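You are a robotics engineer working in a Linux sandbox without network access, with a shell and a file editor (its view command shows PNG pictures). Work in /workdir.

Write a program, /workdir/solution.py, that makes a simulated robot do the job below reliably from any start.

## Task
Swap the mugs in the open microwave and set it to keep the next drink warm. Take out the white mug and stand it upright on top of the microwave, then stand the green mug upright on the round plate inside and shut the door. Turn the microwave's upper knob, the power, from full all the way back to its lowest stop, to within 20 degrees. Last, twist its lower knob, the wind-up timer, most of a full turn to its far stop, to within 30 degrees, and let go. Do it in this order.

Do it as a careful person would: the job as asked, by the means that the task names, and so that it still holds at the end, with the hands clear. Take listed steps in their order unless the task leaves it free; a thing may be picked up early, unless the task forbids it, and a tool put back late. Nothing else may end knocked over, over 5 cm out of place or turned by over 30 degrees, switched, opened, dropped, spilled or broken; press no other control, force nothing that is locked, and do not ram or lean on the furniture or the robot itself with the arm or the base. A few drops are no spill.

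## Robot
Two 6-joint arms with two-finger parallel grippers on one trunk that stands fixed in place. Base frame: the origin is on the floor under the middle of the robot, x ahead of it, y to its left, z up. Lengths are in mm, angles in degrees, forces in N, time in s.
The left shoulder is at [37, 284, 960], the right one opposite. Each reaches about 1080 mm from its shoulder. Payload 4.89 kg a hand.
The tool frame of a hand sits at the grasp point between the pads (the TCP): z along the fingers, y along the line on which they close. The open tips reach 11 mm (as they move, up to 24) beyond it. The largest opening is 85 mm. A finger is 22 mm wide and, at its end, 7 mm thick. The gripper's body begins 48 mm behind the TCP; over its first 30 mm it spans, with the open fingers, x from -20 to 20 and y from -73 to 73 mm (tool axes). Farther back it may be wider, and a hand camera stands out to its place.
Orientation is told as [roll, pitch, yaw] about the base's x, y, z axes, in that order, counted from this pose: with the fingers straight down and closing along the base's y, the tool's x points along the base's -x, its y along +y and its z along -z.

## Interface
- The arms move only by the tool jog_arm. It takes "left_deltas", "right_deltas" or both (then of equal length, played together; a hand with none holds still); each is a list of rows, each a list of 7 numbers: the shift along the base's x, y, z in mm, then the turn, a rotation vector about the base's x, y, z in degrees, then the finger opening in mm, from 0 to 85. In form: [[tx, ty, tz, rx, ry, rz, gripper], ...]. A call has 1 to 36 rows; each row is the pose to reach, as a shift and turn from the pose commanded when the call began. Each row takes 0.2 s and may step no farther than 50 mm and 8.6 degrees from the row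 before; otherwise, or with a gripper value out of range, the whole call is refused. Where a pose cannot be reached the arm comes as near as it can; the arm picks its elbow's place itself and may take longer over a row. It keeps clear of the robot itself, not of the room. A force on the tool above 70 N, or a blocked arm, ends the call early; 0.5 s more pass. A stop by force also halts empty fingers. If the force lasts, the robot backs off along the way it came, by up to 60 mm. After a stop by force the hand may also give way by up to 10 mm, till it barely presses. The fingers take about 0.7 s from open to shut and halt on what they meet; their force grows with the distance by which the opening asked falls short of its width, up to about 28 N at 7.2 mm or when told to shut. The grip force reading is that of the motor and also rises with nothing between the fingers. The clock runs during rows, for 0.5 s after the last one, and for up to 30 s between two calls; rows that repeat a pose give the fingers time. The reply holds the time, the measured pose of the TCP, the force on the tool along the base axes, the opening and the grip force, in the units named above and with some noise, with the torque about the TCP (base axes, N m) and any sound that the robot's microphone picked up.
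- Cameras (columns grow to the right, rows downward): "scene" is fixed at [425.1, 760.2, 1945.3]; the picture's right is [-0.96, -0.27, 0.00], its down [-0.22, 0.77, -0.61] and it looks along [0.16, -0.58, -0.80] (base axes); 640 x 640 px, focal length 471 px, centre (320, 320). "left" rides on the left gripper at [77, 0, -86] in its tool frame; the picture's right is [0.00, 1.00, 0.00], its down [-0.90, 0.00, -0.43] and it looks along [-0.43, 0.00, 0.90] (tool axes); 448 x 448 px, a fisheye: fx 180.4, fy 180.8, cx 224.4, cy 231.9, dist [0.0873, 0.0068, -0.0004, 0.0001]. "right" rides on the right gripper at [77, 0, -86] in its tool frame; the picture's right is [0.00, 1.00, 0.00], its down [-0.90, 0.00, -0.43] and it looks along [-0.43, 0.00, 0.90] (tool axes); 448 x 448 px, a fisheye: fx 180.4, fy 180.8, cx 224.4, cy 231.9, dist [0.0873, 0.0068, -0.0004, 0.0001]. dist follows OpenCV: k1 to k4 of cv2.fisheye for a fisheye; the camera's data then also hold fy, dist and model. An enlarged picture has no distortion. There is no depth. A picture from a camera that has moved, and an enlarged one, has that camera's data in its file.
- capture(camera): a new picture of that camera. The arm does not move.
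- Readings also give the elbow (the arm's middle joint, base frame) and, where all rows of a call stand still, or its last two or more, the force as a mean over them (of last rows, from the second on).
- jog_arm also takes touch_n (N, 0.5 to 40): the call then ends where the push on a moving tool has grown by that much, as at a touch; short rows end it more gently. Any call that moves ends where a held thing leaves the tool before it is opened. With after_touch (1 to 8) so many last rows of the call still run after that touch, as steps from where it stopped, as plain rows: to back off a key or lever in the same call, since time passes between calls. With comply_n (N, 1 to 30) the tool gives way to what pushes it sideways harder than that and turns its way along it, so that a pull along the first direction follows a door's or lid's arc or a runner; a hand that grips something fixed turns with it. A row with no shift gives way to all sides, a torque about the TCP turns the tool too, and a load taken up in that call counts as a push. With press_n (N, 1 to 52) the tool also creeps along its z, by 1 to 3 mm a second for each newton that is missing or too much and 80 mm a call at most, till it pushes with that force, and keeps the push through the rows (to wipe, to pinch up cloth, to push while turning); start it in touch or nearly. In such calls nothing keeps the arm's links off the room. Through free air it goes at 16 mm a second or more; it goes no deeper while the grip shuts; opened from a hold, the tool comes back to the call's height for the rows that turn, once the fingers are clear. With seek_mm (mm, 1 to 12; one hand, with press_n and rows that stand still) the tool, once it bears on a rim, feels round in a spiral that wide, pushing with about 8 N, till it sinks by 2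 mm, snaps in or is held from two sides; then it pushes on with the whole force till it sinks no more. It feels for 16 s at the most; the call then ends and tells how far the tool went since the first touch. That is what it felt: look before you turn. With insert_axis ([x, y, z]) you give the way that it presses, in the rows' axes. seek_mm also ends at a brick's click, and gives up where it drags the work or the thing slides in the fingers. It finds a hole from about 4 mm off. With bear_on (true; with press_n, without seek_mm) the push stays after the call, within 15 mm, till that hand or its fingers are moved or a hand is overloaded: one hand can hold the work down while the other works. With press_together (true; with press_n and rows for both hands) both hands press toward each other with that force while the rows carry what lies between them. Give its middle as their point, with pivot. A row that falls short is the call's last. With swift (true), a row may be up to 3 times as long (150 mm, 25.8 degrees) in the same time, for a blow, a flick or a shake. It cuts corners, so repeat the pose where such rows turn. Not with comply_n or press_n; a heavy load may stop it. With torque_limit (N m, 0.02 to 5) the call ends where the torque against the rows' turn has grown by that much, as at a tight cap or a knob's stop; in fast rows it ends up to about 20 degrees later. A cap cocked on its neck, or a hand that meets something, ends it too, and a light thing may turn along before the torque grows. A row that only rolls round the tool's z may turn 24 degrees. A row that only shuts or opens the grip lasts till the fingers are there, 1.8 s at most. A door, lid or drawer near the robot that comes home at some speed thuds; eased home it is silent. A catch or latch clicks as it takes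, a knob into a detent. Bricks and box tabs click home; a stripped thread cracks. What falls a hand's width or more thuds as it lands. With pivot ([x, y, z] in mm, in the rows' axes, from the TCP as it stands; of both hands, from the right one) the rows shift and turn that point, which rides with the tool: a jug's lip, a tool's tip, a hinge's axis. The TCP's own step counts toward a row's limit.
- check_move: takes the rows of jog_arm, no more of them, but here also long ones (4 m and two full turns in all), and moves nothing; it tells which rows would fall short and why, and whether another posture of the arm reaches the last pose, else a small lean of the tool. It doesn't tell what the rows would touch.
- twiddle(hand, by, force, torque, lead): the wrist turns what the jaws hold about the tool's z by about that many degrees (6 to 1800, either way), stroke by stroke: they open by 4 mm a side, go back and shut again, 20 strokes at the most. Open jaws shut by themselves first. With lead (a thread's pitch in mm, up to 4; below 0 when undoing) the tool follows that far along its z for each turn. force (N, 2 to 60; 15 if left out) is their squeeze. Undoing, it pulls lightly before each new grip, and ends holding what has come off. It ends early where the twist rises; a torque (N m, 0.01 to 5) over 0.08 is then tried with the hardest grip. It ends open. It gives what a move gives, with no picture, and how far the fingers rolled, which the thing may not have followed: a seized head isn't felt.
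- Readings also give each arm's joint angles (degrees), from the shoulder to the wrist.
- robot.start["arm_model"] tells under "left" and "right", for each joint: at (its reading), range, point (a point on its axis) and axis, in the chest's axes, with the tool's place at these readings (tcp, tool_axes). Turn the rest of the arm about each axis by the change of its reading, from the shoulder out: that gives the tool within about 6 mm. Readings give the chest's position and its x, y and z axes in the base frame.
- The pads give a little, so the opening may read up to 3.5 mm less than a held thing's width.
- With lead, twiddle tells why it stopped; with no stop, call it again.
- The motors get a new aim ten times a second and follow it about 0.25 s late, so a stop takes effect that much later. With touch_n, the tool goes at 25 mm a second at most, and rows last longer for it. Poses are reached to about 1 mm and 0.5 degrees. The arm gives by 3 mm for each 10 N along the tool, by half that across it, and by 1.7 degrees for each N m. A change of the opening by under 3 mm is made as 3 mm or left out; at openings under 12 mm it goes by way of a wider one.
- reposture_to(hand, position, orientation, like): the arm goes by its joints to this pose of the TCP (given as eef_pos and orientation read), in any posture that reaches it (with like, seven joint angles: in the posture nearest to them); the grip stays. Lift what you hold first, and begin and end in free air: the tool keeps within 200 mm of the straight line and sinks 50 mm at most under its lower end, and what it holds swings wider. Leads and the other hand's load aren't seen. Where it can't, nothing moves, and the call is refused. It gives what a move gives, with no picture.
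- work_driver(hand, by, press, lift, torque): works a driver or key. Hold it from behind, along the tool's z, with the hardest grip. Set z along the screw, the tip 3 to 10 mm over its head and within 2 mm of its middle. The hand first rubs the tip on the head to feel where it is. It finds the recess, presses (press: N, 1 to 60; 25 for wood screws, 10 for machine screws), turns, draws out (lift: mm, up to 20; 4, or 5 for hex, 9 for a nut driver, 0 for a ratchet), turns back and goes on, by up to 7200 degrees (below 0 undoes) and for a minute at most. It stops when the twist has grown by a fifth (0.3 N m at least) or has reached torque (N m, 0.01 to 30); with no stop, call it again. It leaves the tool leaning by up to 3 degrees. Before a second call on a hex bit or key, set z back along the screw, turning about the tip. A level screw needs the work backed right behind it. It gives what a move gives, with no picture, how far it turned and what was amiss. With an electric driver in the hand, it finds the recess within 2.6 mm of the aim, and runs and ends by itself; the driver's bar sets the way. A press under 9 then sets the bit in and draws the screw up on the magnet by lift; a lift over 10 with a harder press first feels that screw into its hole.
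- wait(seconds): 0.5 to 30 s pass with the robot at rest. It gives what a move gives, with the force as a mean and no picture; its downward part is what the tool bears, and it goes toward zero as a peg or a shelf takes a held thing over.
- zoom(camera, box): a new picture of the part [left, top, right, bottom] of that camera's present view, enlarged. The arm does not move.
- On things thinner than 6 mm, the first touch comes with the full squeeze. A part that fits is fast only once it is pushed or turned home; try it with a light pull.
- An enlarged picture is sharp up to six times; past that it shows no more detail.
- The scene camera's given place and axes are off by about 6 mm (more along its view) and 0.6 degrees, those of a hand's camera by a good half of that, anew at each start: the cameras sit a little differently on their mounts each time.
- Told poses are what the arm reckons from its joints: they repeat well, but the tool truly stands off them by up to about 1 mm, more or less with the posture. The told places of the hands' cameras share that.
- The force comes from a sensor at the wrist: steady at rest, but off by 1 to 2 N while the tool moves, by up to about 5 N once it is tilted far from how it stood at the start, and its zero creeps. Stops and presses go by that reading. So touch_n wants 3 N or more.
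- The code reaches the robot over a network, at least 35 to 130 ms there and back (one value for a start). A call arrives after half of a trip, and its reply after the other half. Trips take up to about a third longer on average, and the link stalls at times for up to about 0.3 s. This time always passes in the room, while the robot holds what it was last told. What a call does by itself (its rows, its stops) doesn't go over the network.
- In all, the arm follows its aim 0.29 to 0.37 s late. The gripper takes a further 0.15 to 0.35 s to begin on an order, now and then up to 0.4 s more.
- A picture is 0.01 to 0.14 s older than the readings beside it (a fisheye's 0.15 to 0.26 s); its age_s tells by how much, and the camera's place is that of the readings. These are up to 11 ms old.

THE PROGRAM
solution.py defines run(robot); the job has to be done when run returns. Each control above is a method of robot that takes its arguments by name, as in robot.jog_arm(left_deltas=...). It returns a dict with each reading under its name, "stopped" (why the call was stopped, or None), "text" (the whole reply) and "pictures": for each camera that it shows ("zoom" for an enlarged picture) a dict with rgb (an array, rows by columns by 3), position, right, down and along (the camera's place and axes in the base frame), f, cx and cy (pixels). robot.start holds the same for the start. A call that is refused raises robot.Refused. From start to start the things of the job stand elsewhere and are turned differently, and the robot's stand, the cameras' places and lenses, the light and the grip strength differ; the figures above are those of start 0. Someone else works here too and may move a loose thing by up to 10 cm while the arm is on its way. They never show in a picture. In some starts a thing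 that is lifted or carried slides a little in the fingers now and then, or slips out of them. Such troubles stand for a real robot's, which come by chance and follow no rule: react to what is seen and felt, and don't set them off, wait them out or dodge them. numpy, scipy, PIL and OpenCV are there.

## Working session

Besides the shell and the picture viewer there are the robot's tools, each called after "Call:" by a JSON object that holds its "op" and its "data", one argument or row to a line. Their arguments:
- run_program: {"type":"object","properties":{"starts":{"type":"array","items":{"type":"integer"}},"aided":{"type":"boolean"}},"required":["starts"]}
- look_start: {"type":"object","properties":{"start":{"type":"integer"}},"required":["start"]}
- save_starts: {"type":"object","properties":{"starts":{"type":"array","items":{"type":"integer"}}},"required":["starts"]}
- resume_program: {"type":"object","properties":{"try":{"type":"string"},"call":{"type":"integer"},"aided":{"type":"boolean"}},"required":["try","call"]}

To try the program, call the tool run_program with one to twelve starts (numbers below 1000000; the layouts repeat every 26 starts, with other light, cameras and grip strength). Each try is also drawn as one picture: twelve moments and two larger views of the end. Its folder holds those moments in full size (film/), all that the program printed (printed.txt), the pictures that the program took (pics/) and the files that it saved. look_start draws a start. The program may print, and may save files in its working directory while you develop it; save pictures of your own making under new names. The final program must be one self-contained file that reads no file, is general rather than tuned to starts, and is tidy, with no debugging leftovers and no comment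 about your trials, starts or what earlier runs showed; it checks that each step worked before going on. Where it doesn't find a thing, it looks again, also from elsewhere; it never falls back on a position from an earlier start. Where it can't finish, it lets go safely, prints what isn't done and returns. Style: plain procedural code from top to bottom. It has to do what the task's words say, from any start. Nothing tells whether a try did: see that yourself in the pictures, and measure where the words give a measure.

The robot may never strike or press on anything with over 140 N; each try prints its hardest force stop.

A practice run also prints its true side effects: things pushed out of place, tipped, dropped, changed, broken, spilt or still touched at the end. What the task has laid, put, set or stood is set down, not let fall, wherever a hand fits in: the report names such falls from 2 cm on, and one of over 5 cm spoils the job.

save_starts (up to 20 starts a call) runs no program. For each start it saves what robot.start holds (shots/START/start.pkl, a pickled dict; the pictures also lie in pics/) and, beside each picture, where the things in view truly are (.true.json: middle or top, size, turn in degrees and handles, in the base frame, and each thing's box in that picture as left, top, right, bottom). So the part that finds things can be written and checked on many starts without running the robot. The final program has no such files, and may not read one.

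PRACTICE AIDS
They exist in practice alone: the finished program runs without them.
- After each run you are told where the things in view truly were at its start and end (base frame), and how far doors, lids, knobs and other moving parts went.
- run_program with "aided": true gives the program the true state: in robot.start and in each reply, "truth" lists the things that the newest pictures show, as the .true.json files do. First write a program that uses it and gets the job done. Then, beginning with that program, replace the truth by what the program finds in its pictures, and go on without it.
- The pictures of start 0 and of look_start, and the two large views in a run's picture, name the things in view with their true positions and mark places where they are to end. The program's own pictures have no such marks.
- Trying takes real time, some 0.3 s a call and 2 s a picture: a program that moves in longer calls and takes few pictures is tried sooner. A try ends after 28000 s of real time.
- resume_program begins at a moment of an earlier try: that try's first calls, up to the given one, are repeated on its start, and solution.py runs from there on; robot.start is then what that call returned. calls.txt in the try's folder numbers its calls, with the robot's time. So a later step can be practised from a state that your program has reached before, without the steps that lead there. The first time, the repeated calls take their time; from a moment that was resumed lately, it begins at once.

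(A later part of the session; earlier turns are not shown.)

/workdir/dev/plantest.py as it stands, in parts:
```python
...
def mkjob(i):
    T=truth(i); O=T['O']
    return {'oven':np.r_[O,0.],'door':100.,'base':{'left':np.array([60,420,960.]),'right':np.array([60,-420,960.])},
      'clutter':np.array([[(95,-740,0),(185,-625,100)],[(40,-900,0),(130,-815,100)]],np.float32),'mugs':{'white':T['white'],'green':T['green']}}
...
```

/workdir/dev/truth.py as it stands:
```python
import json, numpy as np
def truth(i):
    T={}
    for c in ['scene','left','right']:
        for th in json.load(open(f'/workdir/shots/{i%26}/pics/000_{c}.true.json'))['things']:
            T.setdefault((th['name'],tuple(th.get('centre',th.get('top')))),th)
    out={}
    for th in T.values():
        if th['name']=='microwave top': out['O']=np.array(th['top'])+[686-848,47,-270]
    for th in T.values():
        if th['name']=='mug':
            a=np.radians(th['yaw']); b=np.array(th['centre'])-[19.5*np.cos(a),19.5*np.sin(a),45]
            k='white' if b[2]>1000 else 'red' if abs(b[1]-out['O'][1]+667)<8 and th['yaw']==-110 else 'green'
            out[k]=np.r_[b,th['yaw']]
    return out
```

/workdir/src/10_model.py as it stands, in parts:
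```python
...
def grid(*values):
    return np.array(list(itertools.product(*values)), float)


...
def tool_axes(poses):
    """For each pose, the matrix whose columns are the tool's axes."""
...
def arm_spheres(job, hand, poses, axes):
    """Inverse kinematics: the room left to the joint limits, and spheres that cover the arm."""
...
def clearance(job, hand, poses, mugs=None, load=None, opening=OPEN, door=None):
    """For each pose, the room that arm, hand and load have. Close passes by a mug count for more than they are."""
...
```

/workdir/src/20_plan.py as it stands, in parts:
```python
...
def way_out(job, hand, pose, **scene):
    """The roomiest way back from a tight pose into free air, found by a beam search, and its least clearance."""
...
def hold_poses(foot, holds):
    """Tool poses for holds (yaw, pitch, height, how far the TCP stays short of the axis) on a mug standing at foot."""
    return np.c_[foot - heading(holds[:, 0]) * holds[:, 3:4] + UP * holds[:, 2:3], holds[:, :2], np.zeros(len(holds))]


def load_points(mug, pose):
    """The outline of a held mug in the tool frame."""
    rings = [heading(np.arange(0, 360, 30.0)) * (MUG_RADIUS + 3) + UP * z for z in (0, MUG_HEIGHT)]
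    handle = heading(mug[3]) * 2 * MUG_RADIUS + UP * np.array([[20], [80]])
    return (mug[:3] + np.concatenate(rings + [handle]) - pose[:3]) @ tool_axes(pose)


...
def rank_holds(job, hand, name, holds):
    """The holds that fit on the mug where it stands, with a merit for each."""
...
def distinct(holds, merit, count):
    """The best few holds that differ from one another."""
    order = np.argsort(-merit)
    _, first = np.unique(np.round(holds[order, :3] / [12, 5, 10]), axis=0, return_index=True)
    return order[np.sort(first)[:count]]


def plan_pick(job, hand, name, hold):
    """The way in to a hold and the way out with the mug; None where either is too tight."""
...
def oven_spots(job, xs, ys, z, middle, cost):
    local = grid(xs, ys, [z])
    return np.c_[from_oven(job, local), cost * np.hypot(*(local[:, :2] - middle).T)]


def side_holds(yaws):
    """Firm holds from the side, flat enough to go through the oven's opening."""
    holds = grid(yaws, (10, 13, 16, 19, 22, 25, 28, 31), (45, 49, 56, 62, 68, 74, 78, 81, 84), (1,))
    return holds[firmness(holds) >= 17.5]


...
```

View /workdir/start0/pics/000_scene.png

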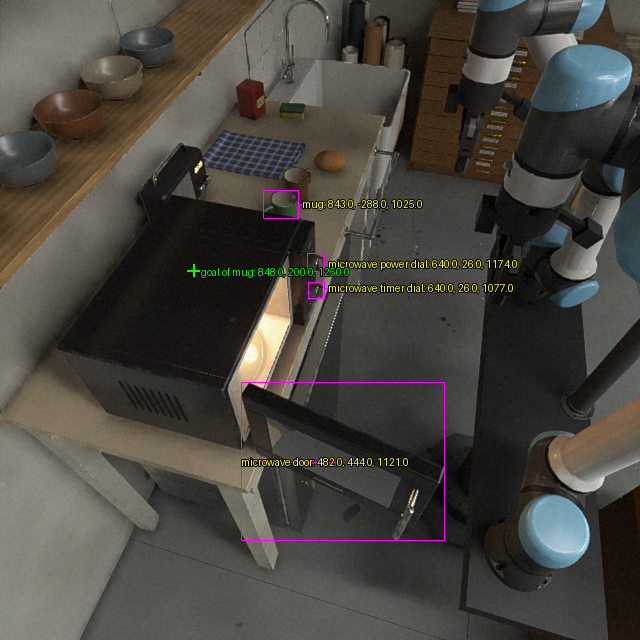

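```bash
cd /workdir; export OMP_NUM_THREADS=1 OPENBLAS_NUM_THREADS=1; (python dev/plantest.py 0 1 2 3 4 5 6 7 8 9 10 11 12 > dev/o1.txt &  python dev/plantest.py 13 14 15 16 17 18 19 20 21 22 23 24 25 > dev/o2.txt; wait); cat dev/o1.txt dev/o2.txt; cat solution.py; cat runs/005_start2/calls.txt | head -60
```

```text
0 white [686. 247.] [119.  -4.] 36 OK l hold[16 25 62  1] h20 c7/11/8 n9 ->[ 90 -47 270]32 0.6s
0 green [686. 247.] [ 143. -549.] 45 OK r hold[60 70 70  1] h-15 c10/13/8 n8 ->[  20 -420    0]15 | l hold[20 25 62  1] h-5 c8/12/8 n9 ->[118   0  52]15 1.0s
1 white [686. 447.] [174.  50.] 5 OK l hold[24 16 81  1] h-19 c11/8/8 n16 ->[ 90 -47 270]-19 0.6s
1 green [686. 447.] [ 205. -405.] -98 OK l hold[55 19 84  1] h-153 c5/11/8 n8 ->[133   0  52]-143 0.5s
2 white [686. 247.] [190. -52.] 180 OK l hold[ 4 14 90 15] h176 c11/8/15 n15 ->[101 -51  52]176 | l hold[ 8 25 81  1] h168 c10/4/8 n11 ->[160 -47 270]180 0.9s
2 green [686. 247.] [ 222. -434.] -136 OK r hold[ 0 70 70  1] h-136 c10/13/8 n8 ->[  20 -420    0]-36 | l hold[15 25 62  1] h-51 c7/12/8 n9 ->[118   0  52]-31 0.9s
3 white [686. 247.] [120. -24.] -89 OK l hold[24 14 90  3] h-113 c11/10/10 n10 ->[ 86 -25  52]-90 | l hold[ 8 22 45  1] h-98 c11/11/8 n9 ->[ 90 -47 270]-98 1.1s
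3 green [686. 247.] [ 266. -474.] 135 OK r hold[80 40 62  1] h55 c5/13/8 n10 ->[  20 -420    0]15 | l hold[20 25 62  1] h-5 c8/12/8 n9 ->[118   0  52]15 1.0s
4 white [536. 297.] [110.  20.] -172 OK l hold[32 19 84  1] h156 c5/7/8 n10 ->[160 -47 270]-168 1.7s
4 green [536. 297.] [  18. -399.] -95 OK l hold[ 0 25 45  1] h-95 c5/12/8 n9 ->[133   0  52]-80 0.7s
5 white [ 586. -253.] [160. -55.] -147 OK r hold[-28  14  90   3] h-119 c11/8/10 n16 ->[ 87 -21  52]-146 | r hold[24 25 81  1] h-170 c10/5/8 n10 ->[160 -47 270]-146 0.9s
5 green [ 586. -253.] [ 215. -355.] -55 OK r hold[80 70 70  1] h-135 c11/13/8 n8 ->[  20 -420    0]-35 | r hold[10 25 62  1] h-45 c8/12/8 n9 ->[118   0  52]-35 5.2s
6 white [686. 447.] [70.  6.] 18 OK l hold[12 31 62  1] h6 c5/12/8 n9 ->[160 -47 270]18 0.6s
6 green [686. 447.] [ 100. -489.] 14 OK l hold[10 25 68  1] h4 c11/12/6 n9 ->[118   0  52]14 0.6s
7 white [736. 497.] [131.  35.] -17 OK l hold[16 22 74  1] h-33 c11/7/8 n9 ->[160 -47 270]-21 0.5s
7 green [736. 497.] [ 255. -537.] 167 OK l hold[ 0 22 84  1] h167 c10/11/3 n10 ->[118   0  52]172 0.5s
8 white [536. 297.] [ 95. -36.] -81 FAIL NONE 3.9s
8 green [536. 297.] [ 356. -482.] -74 FAIL r hold[-40  40  62   1] h-34 c5/13/8 n10 ->[  20 -380    0]16 | r hold[ 0 40 62  1] h16 c5/13/8 n10 ->[  20 -380    0]16 | r hold[ 0 40 62  1] h16 c5/13/8 n10 ->[  20 -380    0]16 1.5s
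9 white [686. 247.] [140. -34.] -43 OK l hold[ 8 22 74  1] h-51 c11/9/8 n10 ->[160 -47 270]-39 0.5s
9 green [686. 247.] [ 103. -386.] 114 OK r hold[60 40 62  1] h54 c5/13/8 n10 ->[  20 -420    0]14 | l hold[20 25 62  1] h-6 c8/12/8 n9 ->[118   0  52]14 1.0s
10 white [486. 347.] [ 88. -10.] 34 OK l hold[32 28 62  1] h2 c6/9/8 n11 ->[160 -47 270]38 1.4s
10 green [486. 347.] [ 110. -442.] 37 OK l hold[35 25 68  1] h2 c11/12/6 n9 ->[118   0  52]12 1.0s
11 white [ 635. -103.] [190. -30.] 32 OK r hold[-20  20  74  15] h52 c3/5/19 n15 ->[ 85 -16  52]42 | r hold[-4 31 62  1] h46 c5/9/8 n9 ->[160 -47 270]46 1.0s
11 green [ 635. -103.] [ 338. -532.] -81 OK r hold[-70  40  62   1] h-11 c5/13/8 n12 ->[  20 -420    0]9 | r hold[-10  25  62   1] h19 c8/12/8 n9 ->[118   0  52]9 4.9s
12 white [ 635. -103.] [180.  37.] -156 OK r hold[-4 16 87 15] h-152 c11/9/16 n14 ->[82 28 52]-153 | r hold[ 0 22 84  1] h-153 c10/11/8 n9 ->[160 -47 270]-153 0.8s
12 green [ 635. -103.] [ 179. -346.] -5 OK r hold[50 60 62  1] h-55 c10/13/8 n10 ->[  20 -420    0]5 | r hold[-10  25  62   1] h15 c8/12/8 n9 ->[118   0  52]5 4.7s
13 white [686. 247.] [171. -32.] 171 OK l hold[ 8 16 87 15] h163 c11/9/15 n12 ->[ 91 -33  52]166 | l hold[ 4 28 78  1] h162 c8/4/8 n10 ->[160 -47 270]162 1.3s
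13 green [686. 247.] [ 309. -484.] 75 OK r hold[20 50 62  1] h55 c9/13/8 n10 ->[  20 -420    0]15 | l hold[20 25 62  1] h-5 c8/12/8 n9 ->[118   0  52]15 1.0s
14 white [686. 247.] [151.  99.] -93 FAIL NONE 1.0s
14 green [686. 247.] [ 190. -321.] -139 FAIL r hold[80 70 62  1] h141 c7/10/8 n10 ->[  20 -460    0]41 | r hold[-10  30  62   1] h51 c6/12/8 n9 ->[  20 -420    0]11 | r hold[-40  60  62   1] h51 c10/13/8 n10 ->[  20 -420    0]11 3.1s
15 white [686. 247.] [190. -56.] 103 OK l hold[ 0 14 93  3] h103 c7/6/9 n17 ->[109 -56  52]103 | l hold[ 8 25 45  1] h95 c4/12/8 n10 ->[ 90 -47 270]107 2.1s
15 green [686. 247.] [ 110. -389.] 5 OK l hold[35 22 74  1] h-30 c11/11/8 n9 ->[118   0  52]-15 1.0s
16 white [686. 247.] [195. -15.] -89 OK l hold[12 14 93  3] h-101 c6/4/14 n18 ->[ 81 -18  52]-95 | l hold[ 8 19 49  1] h-103 c8/11/8 n9 ->[ 90 -47 270]-103 0.8s
16 green [686. 247.] [ 339. -499.] 167 OK r hold[-30  50  70   1] h-163 c10/13/8 n9 ->[  20 -420    0]-63 | l hold[-10  25  62   1] h-53 c8/12/8 n9 ->[118   0  52]-33 1.0s
17 white [686. 247.] [134. -60.] 87 OK l hold[ 4 14 74 15] h83 c10/10/20 n10 ->[104 -54  52]86 | l hold[ 8 25 45  1] h78 c6/12/8 n11 ->[ 90 -47 270]90 1.1s
17 green [686. 247.] [ 251. -450.] -18 OK r hold[-40  50  62   1] h22 c9/13/8 n10 ->[  20 -420    0]-18 | l hold[20 25 62  1] h-38 c8/12/8 n9 ->[118   0  52]-18 1.0s
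18 white [536. 297.] [148.  23.] -138 OK l hold[20 19 84  1] h-158 c5/7/8 n12 ->[160 -47 270]-134 0.5s
18 green [536. 297.] [ 199. -519.] -152 OK r hold[-100   50   62    1] h-52 c9/13/8 n10 ->[  20 -380    0]18 | l hold[15 25 62  1] h3 c7/12/8 n9 ->[118   0  52]18 1.8s
19 white [686. 247.] [74. 43.] -78 OK l hold[24 19 49  1] h-102 c9/11/8 n8 ->[ 90 -47 270]-102 0.4s
19 green [686. 247.] [ 199. -473.] -35 OK r hold[-80  70  62   1] h45 c7/13/8 n10 ->[  20 -420    0]-15 | l hold[20 25 62  1] h-35 c8/12/8 n9 ->[118   0  52]-15 1.0s
20 white [536. 297.] [145.  49.] -23 OK l hold[32 19 74  1] h-55 c9/9/8 n12 ->[ 90 -47 270]-55 1.5s
20 green [536. 297.] [ 113. -406.] -100 OK r hold[-50  70  62   1] h-50 c7/13/8 n10 ->[  20 -380    0]10 | l hold[15 25 62  1] h-5 c7/12/8 n9 ->[118   0  52]10 2.1s
21 white [686. 247.] [128.  15.] 116 OK l hold[36 20 74 15] h80 c11/10/10 n11 ->[88 -8 52]112 | l hold[16 25 45  1] h96 c5/12/8 n9 ->[ 90 -47 270]108 1.1s
21 green [686. 247.] [  35. -488.] 122 OK l hold[25 25 45  1] h97 c5/12/8 n9 ->[133   0  52]117 0.5s
22 white [736. 397.] [150.  76.] -11 OK l hold[32 19 74  1] h-43 c9/8/8 n13 ->[ 90 -47 270]-43 0.5s
22 green [736. 397.] [ 202. -368.] -47 OK r hold[10 40 62  1] h-57 c5/13/8 n10 ->[  20 -420    0]-7 | l hold[15 25 62  1] h-22 c7/12/8 n9 ->[118   0  52]-7 1.0s
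23 white [686. 247.] [ 95. -48.] -4 OK l hold[ 4 31 62  1] h-8 c5/6/8 n10 ->[160 -47 270]-8 0.5s
23 green [686. 247.] [  67. -408.] 179 OK l hold[10 19 84  1] h169 c8/11/8 n8 ->[133   0  52]-176 0.5s
24 white [686. 447.] [200.   2.] -88 OK l hold[16 10 93  3] h-104 c11/10/15 n20 ->[ 82 -18  52]-92 | l hold[ 4 22 45  1] h-96 c10/11/8 n9 ->[ 90 -47 270]-96 0.8s
24 green [686. 447.] [ 157. -382.] 33 OK l hold[60 30 62  1] h-27 c5/12/8 n9 ->[  20 -420    0]33 | l hold[10 25 62  1] h23 c8/12/8 n9 ->[118   0  52]33 4.5s
25 white [586. 347.] [138.  64.] -131 OK l hold[32 16 87 15] h-163 c11/9/9 n11 ->[89 36 52]-132 | l hold[36 22 84  1] h-168 c11/4/8 n10 ->[160 -47 270]-132 1.8s
25 green [586. 347.] [  27. -421.] -130 OK l hold[-35  25  45   1] h-95 c5/12/8 n9 ->[133   0  52]-85 0.6s
import numpy as np, cv2, pickle
from scipy.spatial.transform import Rotation as Rot
DOWN = np.diag([-1.0, 1.0, -1.0])
def rot_of(r, hand): return Rot.from_euler('xyz', r[hand+'_orientation'], degrees=True).as_matrix() @ DOWN
def aim(yaw, pitch, roll=0.0):
    """tool pointing at azimuth yaw, pitch below the horizon; roll 0: camera under/behind, 180: camera on top"""
    return Rot.from_euler('z', yaw, degrees=True).as_matrix() @ Rot.from_euler('y', pitch-90, degrees=True).as_matrix() @ DOWN @ Rot.from_euler('z', roll, degrees=True).as_matrix()
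def ik(hand, p, R, flip):
    m = np.array([1, 1 if hand=='left' else -1, 1.0])
    p = np.asarray(p)*m; z = R[:,2]*m; x = R[:,0]*m
    c = p - 242*z - [60,420,960]
    r = np.hypot(c[0], c[1])
    if r < 140: return None
    az = np.arctan2(c[1], c[0]) + np.arcsin(134/r)
    u = np.array([np.cos(az), np.sin(az), 0]); n = np.array([np.sin(az), -np.cos(az), 0])
    q6 = np.arccos(np.clip(z@n,-1,1)) * (-1 if flip else 1)
    d = (z - n*np.cos(q6))/np.sin(q6)
    th = np.arctan2(-d@u, -d[2])
    w = u*np.cos(th) - np.array([0,0,1])*np.sin(th)
    a, b = c@u - 100*np.cos(th), c[2] + 100*np.sin(th)
    k = (a*a+b*b-425**2-392**2)/(2*425*392)
    if abs(k)>1: return None
    q4 = np.arccos(k); q2 = np.arctan2(a,b) - np.arctan2(392*np.sin(q4), 425+392*np.cos(q4))
    q5 = (np.degrees(q2+q4-th)+76.5)%360-76.5
    q7 = np.arctan2(np.cross(-w,x)@(-z), -w@x)
    return np.array([-np.degrees(az), np.degrees(q2), 0, np.degrees(q4), q5, np.degrees(q6), np.degrees(q7)])
S = {}
def go(robot, hand, p, R, grip=85, step=40, **kw):
    r = S['r']
    p0 = np.array(r[hand+'_eef_pos']); R0 = rot_of(r, hand)
    dp = np.asarray(p,float)-p0; dr = Rot.from_matrix(R@R0.T).as_rotvec(degrees=True)
    n = int(max(1, np.ceil(np.linalg.norm(dp)/step), np.ceil(np.linalg.norm(dr)/8)))
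    rows = [[*(dp*k/n), *(dr*k/n), grip] for k in range(1,n+1)]
    rows = [[float(v) for v in row] for row in rows]
    S['r'] = r = robot.jog_arm(**{hand+'_deltas':rows}, **kw)
    print(hand, 'to', np.round(p), '->', r[hand+'_eef_pos'], r[hand+'_joint angles'], 'stop', r['stopped'], 'F', r[hand+'_contact_force'], 'M', r[hand+'_moment'], 'w', r[hand+'_gripper_width'], 't', r['time'], list(r.get('pictures',{})))
    return r
def repost(robot, hand, p, R, flip):
    q = ik(hand, p, R, flip)
    print('ik', q)
    e = Rot.from_matrix(R@DOWN).as_euler('xyz', degrees=True)
    S['r'] = r = robot.reposture_to(hand=hand, position=[float(v) for v in p], orientation=[float(v) for v in e], like=[float(v) for v in q])
    print(r['text'])
    return r
def extra(r): return [l for l in r['text'].split('\n') if 'leant' in l]
def probe(robot, name, p0, R, d, n, hand='left'):
    r=go(robot,hand,p0,R,step=20)
    if extra(r): OUT.append((name,'ALREADY',extra(r))); return
    f0=np.array(robot.wait(seconds=0.5)[hand+'_contact_force'])
    for k in range(n):
        S['r']=r=robot.jog_arm(**{hand+'_deltas':[[*map(float,d),0,0,0,85]]})
        df=np.array(r[hand+'_contact_force'])-f0
        if extra(r) or np.linalg.norm(df)>3:
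            OUT.append((name,'HIT',r[hand+'_eef_pos'],r[hand+'_orientation'],r[hand+'_joint angles'],np.round(df,1),extra(r))); break
    else: OUT.append((name,'free to',r[hand+'_eef_pos']))
    go(robot,hand,p0,R,step=20); robot.wait(seconds=0.5)
OUT=[]
def run(robot):
    S['r']=robot.start
    R=aim(0,10)
    go(robot,'left',[600,190,1364],R)
    go(robot,'left',[600,190,1130],R)
    probe(robot,'deep low',[845,180,1113],R,(2,0,0),25)
    probe(robot,'deep mid',[866,180,1131],R,(2,0,0),25)
    probe(robot,'deep high',[870,180,1138],R,(2,0,0),25)
    probe(robot,'deep p13',[870,180,1120],aim(0,13),(2,0,0),25)
    probe(robot,'deep p16',[850,180,1118],aim(0,16),(2,0,0),25)
    probe(robot,'up box',[850,180,1132],R,(0,0,2),25)
    probe(robot,'up p20',[790,180,1115],aim(0,20),(0,0,2),25)
    go(robot,'left',[600,190,1130],R)
    go(robot,'left',[500,190,1400],aim(0,30))
    go(robot,'right',[700,-600,1300],aim(0,30))
    go(robot,'right',[960,-620,1200],aim(0,10))
    probe(robot,'counter',[960,-620,1130],R,(0,0,-2),35,'right')
    go(robot,'right',[760,-600,1300],aim(0,30))
    for o in OUT: print(*o)
1 1.9 s jog_arm
2 4.0 s jog_arm
3 5.7 s jog_arm
4 5.8 s capture
5 5.9 s zoom
6 7.4 s jog_arm
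7 7.5 s capture
8 7.6 s zoom
9 9.3 s jog_arm
10 9.4 s capture
11 10.6 s wait
12 13.8 s jog_arm
13 15.0 s wait
14 15.1 s capture
15 16.8 s jog_arm
16 18.0 s wait
17 18.1 s capture
18 19.2 s jog_arm
19 20.3 s wait
20 20.4 s capture
21 23.9 s jog_arm
22 25.1 s wait
23 25.2 s capture
24 27.5 s jog_arm
25 28.6 s wait
26 28.7 s capture
27 31.0 s jog_arm
28 32.1 s wait
29 32.2 s capture
30 32.3 s capture
31 35.3 s jog_arm
32 36.5 s wait
33 36.5 s capture
34 38.1 s jog_arm
35 39.2 s wait
36 41.8 s jog_arm
37 41.8 s capture
38 41.9 s capture
```

```bash
cd /workdir; export OMP_NUM_THREADS=1 OPENBLAS_NUM_THREADS=1; cat > dev/t1.py <<'E'
import sys; sys.path.insert(0,'/workdir/dev')
from plantest import *
np.set_printoptions(linewidth=200,suppress=True,precision=1)
for i in (8,14):
    job=mkjob(i); hand='left'
    yaws=np.arange(-60,61,4.)
    for nm,H in (('firm',side_holds(yaws)),('light',grid(yaws, np.arange(4, 35, 2), (49, 74, 81, 84, 87, 90, 93), (3, 9, 15)))):
        holds,merit=rank_holds(job,hand,'white',H)
        print(i,nm,len(holds))
        if len(holds):
            for k in distinct(holds,merit,25):
                mug=job['mugs']['white']; pose=hold_poses(mug[:3],holds[k][None])[0]
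                e,r=way_out(job,hand,pose)
                l,r2=way_out(job,hand,pose+[0,0,1.5,0,0,0],mugs={},load=load_points(mug,pose))
                print(holds[k],round(merit[k],1),round(r,1),round(r2,1),len(e),len(l), clearance(job,hand,pose[None],mugs={}))
E
python dev/t1.py
```

```text
8 firm 40
[12. 25. 45.  1.] 63.7 10.6 11.5 9 7 [12.7]
[ 4. 25. 45.  1.] 63.2 10.6 11.5 9 7 [16.6]
[ 4. 19. 49.  1.] 62.8 10.6 10.9 9 5 [9.9]
[ 8. 19. 49.  1.] 62.0 10.8 10.9 9 6 [8.2]
[ 8. 22. 45.  1.] 61.8 10.8 11.2 9 6 [11.4]
[ 4. 22. 45.  1.] 61.8 10.6 11.2 9 6 [13.2]
[ 0. 16. 49.  1.] 61.0 9.9 10.6 9 6 [7.6]
[ 0. 16. 45.  1.] 58.3 9.9 10.6 9 6 [7.6]
[ 8. 16. 49.  1.] 57.9 10.8 10.6 8 6 [4.7]
[ 0. 19. 56.  1.] 57.1 9.8 10.9 9 8 [8.3]
[ 0. 16. 56.  1.] 56.2 9.8 10.6 9 6 [7.6]
[20. 25. 45.  1.] 55.6 10.6 11.5 9 7 [7.1]
[ 8. 16. 45.  1.] 55.4 10.8 10.6 8 6 [4.7]
[20. 22. 45.  1.] 50.3 10.6 11.2 9 7 [3.]
8 light 599
[ 4. 32. 49.  9.] 67.7 10.9 12.1 8 12 [20.]
[ 4. 26. 49.  9.] 67.2 11.1 11.6 8 9 [22.1]
[ 4. 22. 49.  9.] 67.0 11.2 11.2 8 5 [21.2]
[ 8. 32. 49.  9.] 66.1 10.8 12.1 8 11 [31.1]
[ 8. 26. 49.  9.] 65.8 10.8 11.6 8 9 [25.3]
[ 8. 22. 49.  9.] 65.5 10.8 11.2 8 6 [19.5]
[ 4. 34. 49. 15.] 65.3 12.3 12.3 8 11 [20.5]
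[ 8. 34. 49. 15.] 65.3 12.5 12.3 7 11 [29.5]
[ 4. 16. 49. 15.] 65.3 12.5 10.6 7 6 [20.4]
[ 8. 16. 49. 15.] 64.3 13.2 10.6 7 6 [18.6]
[ 4. 12. 49. 15.] 63.1 12.5 10.1 7 6 [15.2]
[ 8. 12. 49. 15.] 61.7 13.2 10.1 7 6 [13.5]
[20. 24. 49.  9.] 61.1 10.8 11.4 8 7 [13.4]
[20. 28. 49.  9.] 60.5 10.8 11.8 8 10 [14.]
[20. 22. 49.  9.] 59.7 10.8 11.2 8 6 [10.7]
[20. 34. 49. 15.] 57.9 11.3 12.3 8 11 [13.1]
[20. 16. 49. 15.] 57.5 10.2 10.6 7 6 [9.8]
[ 0.  6. 49. 15.] 55.7 11.8 9.3 7 7 [6.]
[ 4. 20. 81. 15.] 54.7 12.2 11.0 7 9 [20.3]
[ 4. 16. 81. 15.] 54.4 12.2 10.6 7 8 [25.8]
[ 4. 12. 81. 15.] 54.1 12.1 10.1 7 7 [21.6]
[ 0. 10. 74. 15.] 53.9 12.1 9.8 7 6 [10.7]
[ 4. 14. 74. 15.] 53.9 12.6 10.3 7 8 [21.5]
[ 0. 18. 74. 15.] 53.3 12.1 10.8 7 9 [10.7]
[ 4. 18. 87. 15.] 53.2 12.5 10.8 7 9 [19.9]
14 firm 0
14 light 21
[40. 14. 90. 15.] 43.5 12.5 8.4 17 19 [10.6]
[40. 12. 93. 15.] 41.5 12.7 10.1 17 19 [10.]
[44. 14. 90. 15.] 36.3 11.7 6.4 17 20 [6.5]
[44. 12. 93. 15.] 33.4 11.3 8.1 16 20 [5.]
```

```bash
cd /workdir; export OMP_NUM_THREADS=1 OPENBLAS_NUM_THREADS=1; cat > dev/t1.py <<'E'
import sys; sys.path.insert(0,'/workdir/dev')
from plantest import *
np.set_printoptions(linewidth=200,suppress=True,precision=1)
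job=mkjob(8); hand='left'
plan=plan_pick(job,hand,'white',np.array([8,25,45,1.]))
print(plan['lift'])
spots = oven_spots(job, (90, 125, 160), (-150, -100, -47, 0, 50), TOP, (160, -47), 0.04)
for s in spots[:5]:
    yaws=np.arange(-48,53,12.)
    poses=hold_poses(s[:3],np.c_[yaws,np.tile([25,45,1],(len(yaws),1))])
    print(s,clearance(job,hand,poses+[0,0,3,0,0,0],mugs={}))
p=plan['lift'][-1]
for dz in range(0,300,30):
    P=np.array([p+[dx,dy,dz,dyaw,0,0] for dx,dy,dyaw in [(0,0,0),(-50,0,0),(-100,0,0),(-140,0,0),(-140,-50,0),(-140,-100,0),(-140,0,-20),(-140,-100,-20),(-140,-100,-40)]])
    print(dz,clearance(job,hand,P,mugs={},load=plan['load']),arm_spheres(job,hand,P,tool_axes(P))[0])
E
python dev/t1.py
```

```text
[[ 630.   261.1 1078.5    8.    25.     0. ]
 [ 624.5  260.3 1085.5    8.    25.     0. ]
 [ 618.9  259.6 1092.5    8.    25.     0. ]
 [ 612.6  258.7 1097.7    8.    25.     0. ]
 [ 604.6  257.6 1099.3    6.5   25.     0. ]
 [ 597.4  256.7 1102.7    6.5   25.     0. ]
 [ 590.2  255.9 1106.     6.5   25.     0. ]]
[ 626.  147. 1250.    5.] [-4.8 -4.8  9.8 20.   2.  -4.8 -4.8 -4.8 -4.8]
[ 626.   197.  1250.     3.5] [-4.8 -4.8  9.8 20.  25.2 20.   5.4 -4.8 -4.8]
[ 626.   250.  1250.     2.8] [-4.8 -4.8 -2.2  9.7 25.2 20.   9.8 -4.8 -4.8]
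[ 626.   297.  1250.     3.4] [-4.8 -4.8 -1.1 -4.2  9.1 20.   9.8 -4.8 -4.8]
[ 626.   347.  1250.     4.8] [-4.8 -4.8  4.8 -3.8 -5.6  6.9  9.8 -4.8 -4.8]
0 [31.4 32.  35.6 44.3 38.1  6.2  6.5 19.1 19.5] [105.1  81.1  59.4  44.3  63.7  85.3  22.2  56.   41.8]
30 [ 2.7 37.4 43.  49.6 38.1  6.2  6.5 19.1 19.5] [114.6  91.4  71.   57.   75.2  95.8  36.8  67.8  54.7]
60 [-2.4 13.  13.  45.  38.1  6.2  6.5 19.1 19.5] [125.2 103.1  83.7  70.7  87.8 107.5  44.9  80.6  68.7]
90 [-7.  -7.   3.8 43.8 38.1  9.6  6.5 19.1 19.5] [137.  115.8  97.5  85.2 101.4 120.3  44.9  94.5  83.5]
120 [-10.4 -10.4  22.9  48.9  38.2  17.5   6.5  19.1  19.5] [149.8 129.4 112.1  90.7 116.  134.1  44.9 109.2  86.8]
150 [-8.6 -8.6 13.  45.  39.9 20.1  8.9 19.1 21.9] [163.7 144.  119.2  90.7 129.5 148.7  44.9 111.8  86.8]
180 [-6.  -6.   3.8 43.8 43.8 20.1 21.4 19.1 22.1] [178.4 158.2 119.2  90.7 129.5 149.9  44.9 111.8  86.8]
210 [24.  24.  24.1 48.9 48.9 30.1 41.1 29.5 31.4] [194.1 158.2 119.2  90.7 129.5 149.9  44.9 111.8  86.8]
240 [54.  54.  54.  68.4 68.4 56.8 44.9 56.5 57.5] [200.  158.2 119.2  90.7 129.5 149.9  44.9 111.8  86.8]
270 [84.  84.  84.  90.7 93.7 85.8 44.9 85.6 86.3] [200.  158.2 119.2  90.7 129.5 149.9  44.9 111.8  86.8]
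```

```bash
cd /workdir; ls runs/003_start0/pics runs/004_start0/pics runs/005_start2/pics | grep -v json | head -80; cat dev/mont.py; python dev/mont.py dev/m1.png 4 448 $(ls runs/005_start2/pics/*.png | head -12)
```

```text
runs/003_start0/pics:
000_left.png
000_right.png
000_scene.png
003_left.png
004_zoom.png
007_left.png
008_zoom.png
010_left.png
011_zoom.png
013_left.png
014_zoom.png
016_left.png
017_zoom.png
020_right.png
021_zoom.png
022_scene.png
023_zoom.png
025_right.png
026_zoom.png
028_right.png
029_zoom.png

runs/004_start0/pics:
000_left.png
000_right.png
000_scene.png
006_right.png
007_zoom.png
009_right.png
010_zoom.png
013_right.png
014_zoom.png
019_left.png
020_zoom.png
022_left.png
023_zoom.png
026_left.png
027_zoom.png
029_left.png
030_zoom.png
032_left.png
033_zoom.png
037_right.png
038_zoom.png
039_right.png
040_zoom.png
043_right.png
044_zoom.png

runs/005_start2/pics:
000_left.png
000_right.png
000_scene.png
005_left.png
006_zoom.png
008_left.png
009_zoom.png
011_left.png
016_left.png
019_left.png
023_left.png
027_left.png
030_left.png
034_left.png
035_scene.png
038_left.png
043_left.png
044_scene.png
import sys, cv2, numpy as np
def mont(paths, out, cols, size=None):
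    ims=[cv2.imread(p) for p in paths]
    if size: ims=[cv2.resize(i,(size,size),interpolation=cv2.INTER_AREA) for i in ims]
    for im,p in zip(ims,paths): cv2.putText(im,p[-28:],(3,14),cv2.FONT_HERSHEY_SIMPLEX,0.45,(0,255,255),1)
    while len(ims)%cols: ims.append(np.zeros_like(ims[0]))
    cv2.imwrite(out,np.vstack([np.hstack(ims[i:i+cols]) for i in range(0,len(ims),cols)]))
if __name__=='__main__':
    mont(sys.argv[4:],sys.argv[1],int(sys.argv[2]),int(sys.argv[3]) or None)
```

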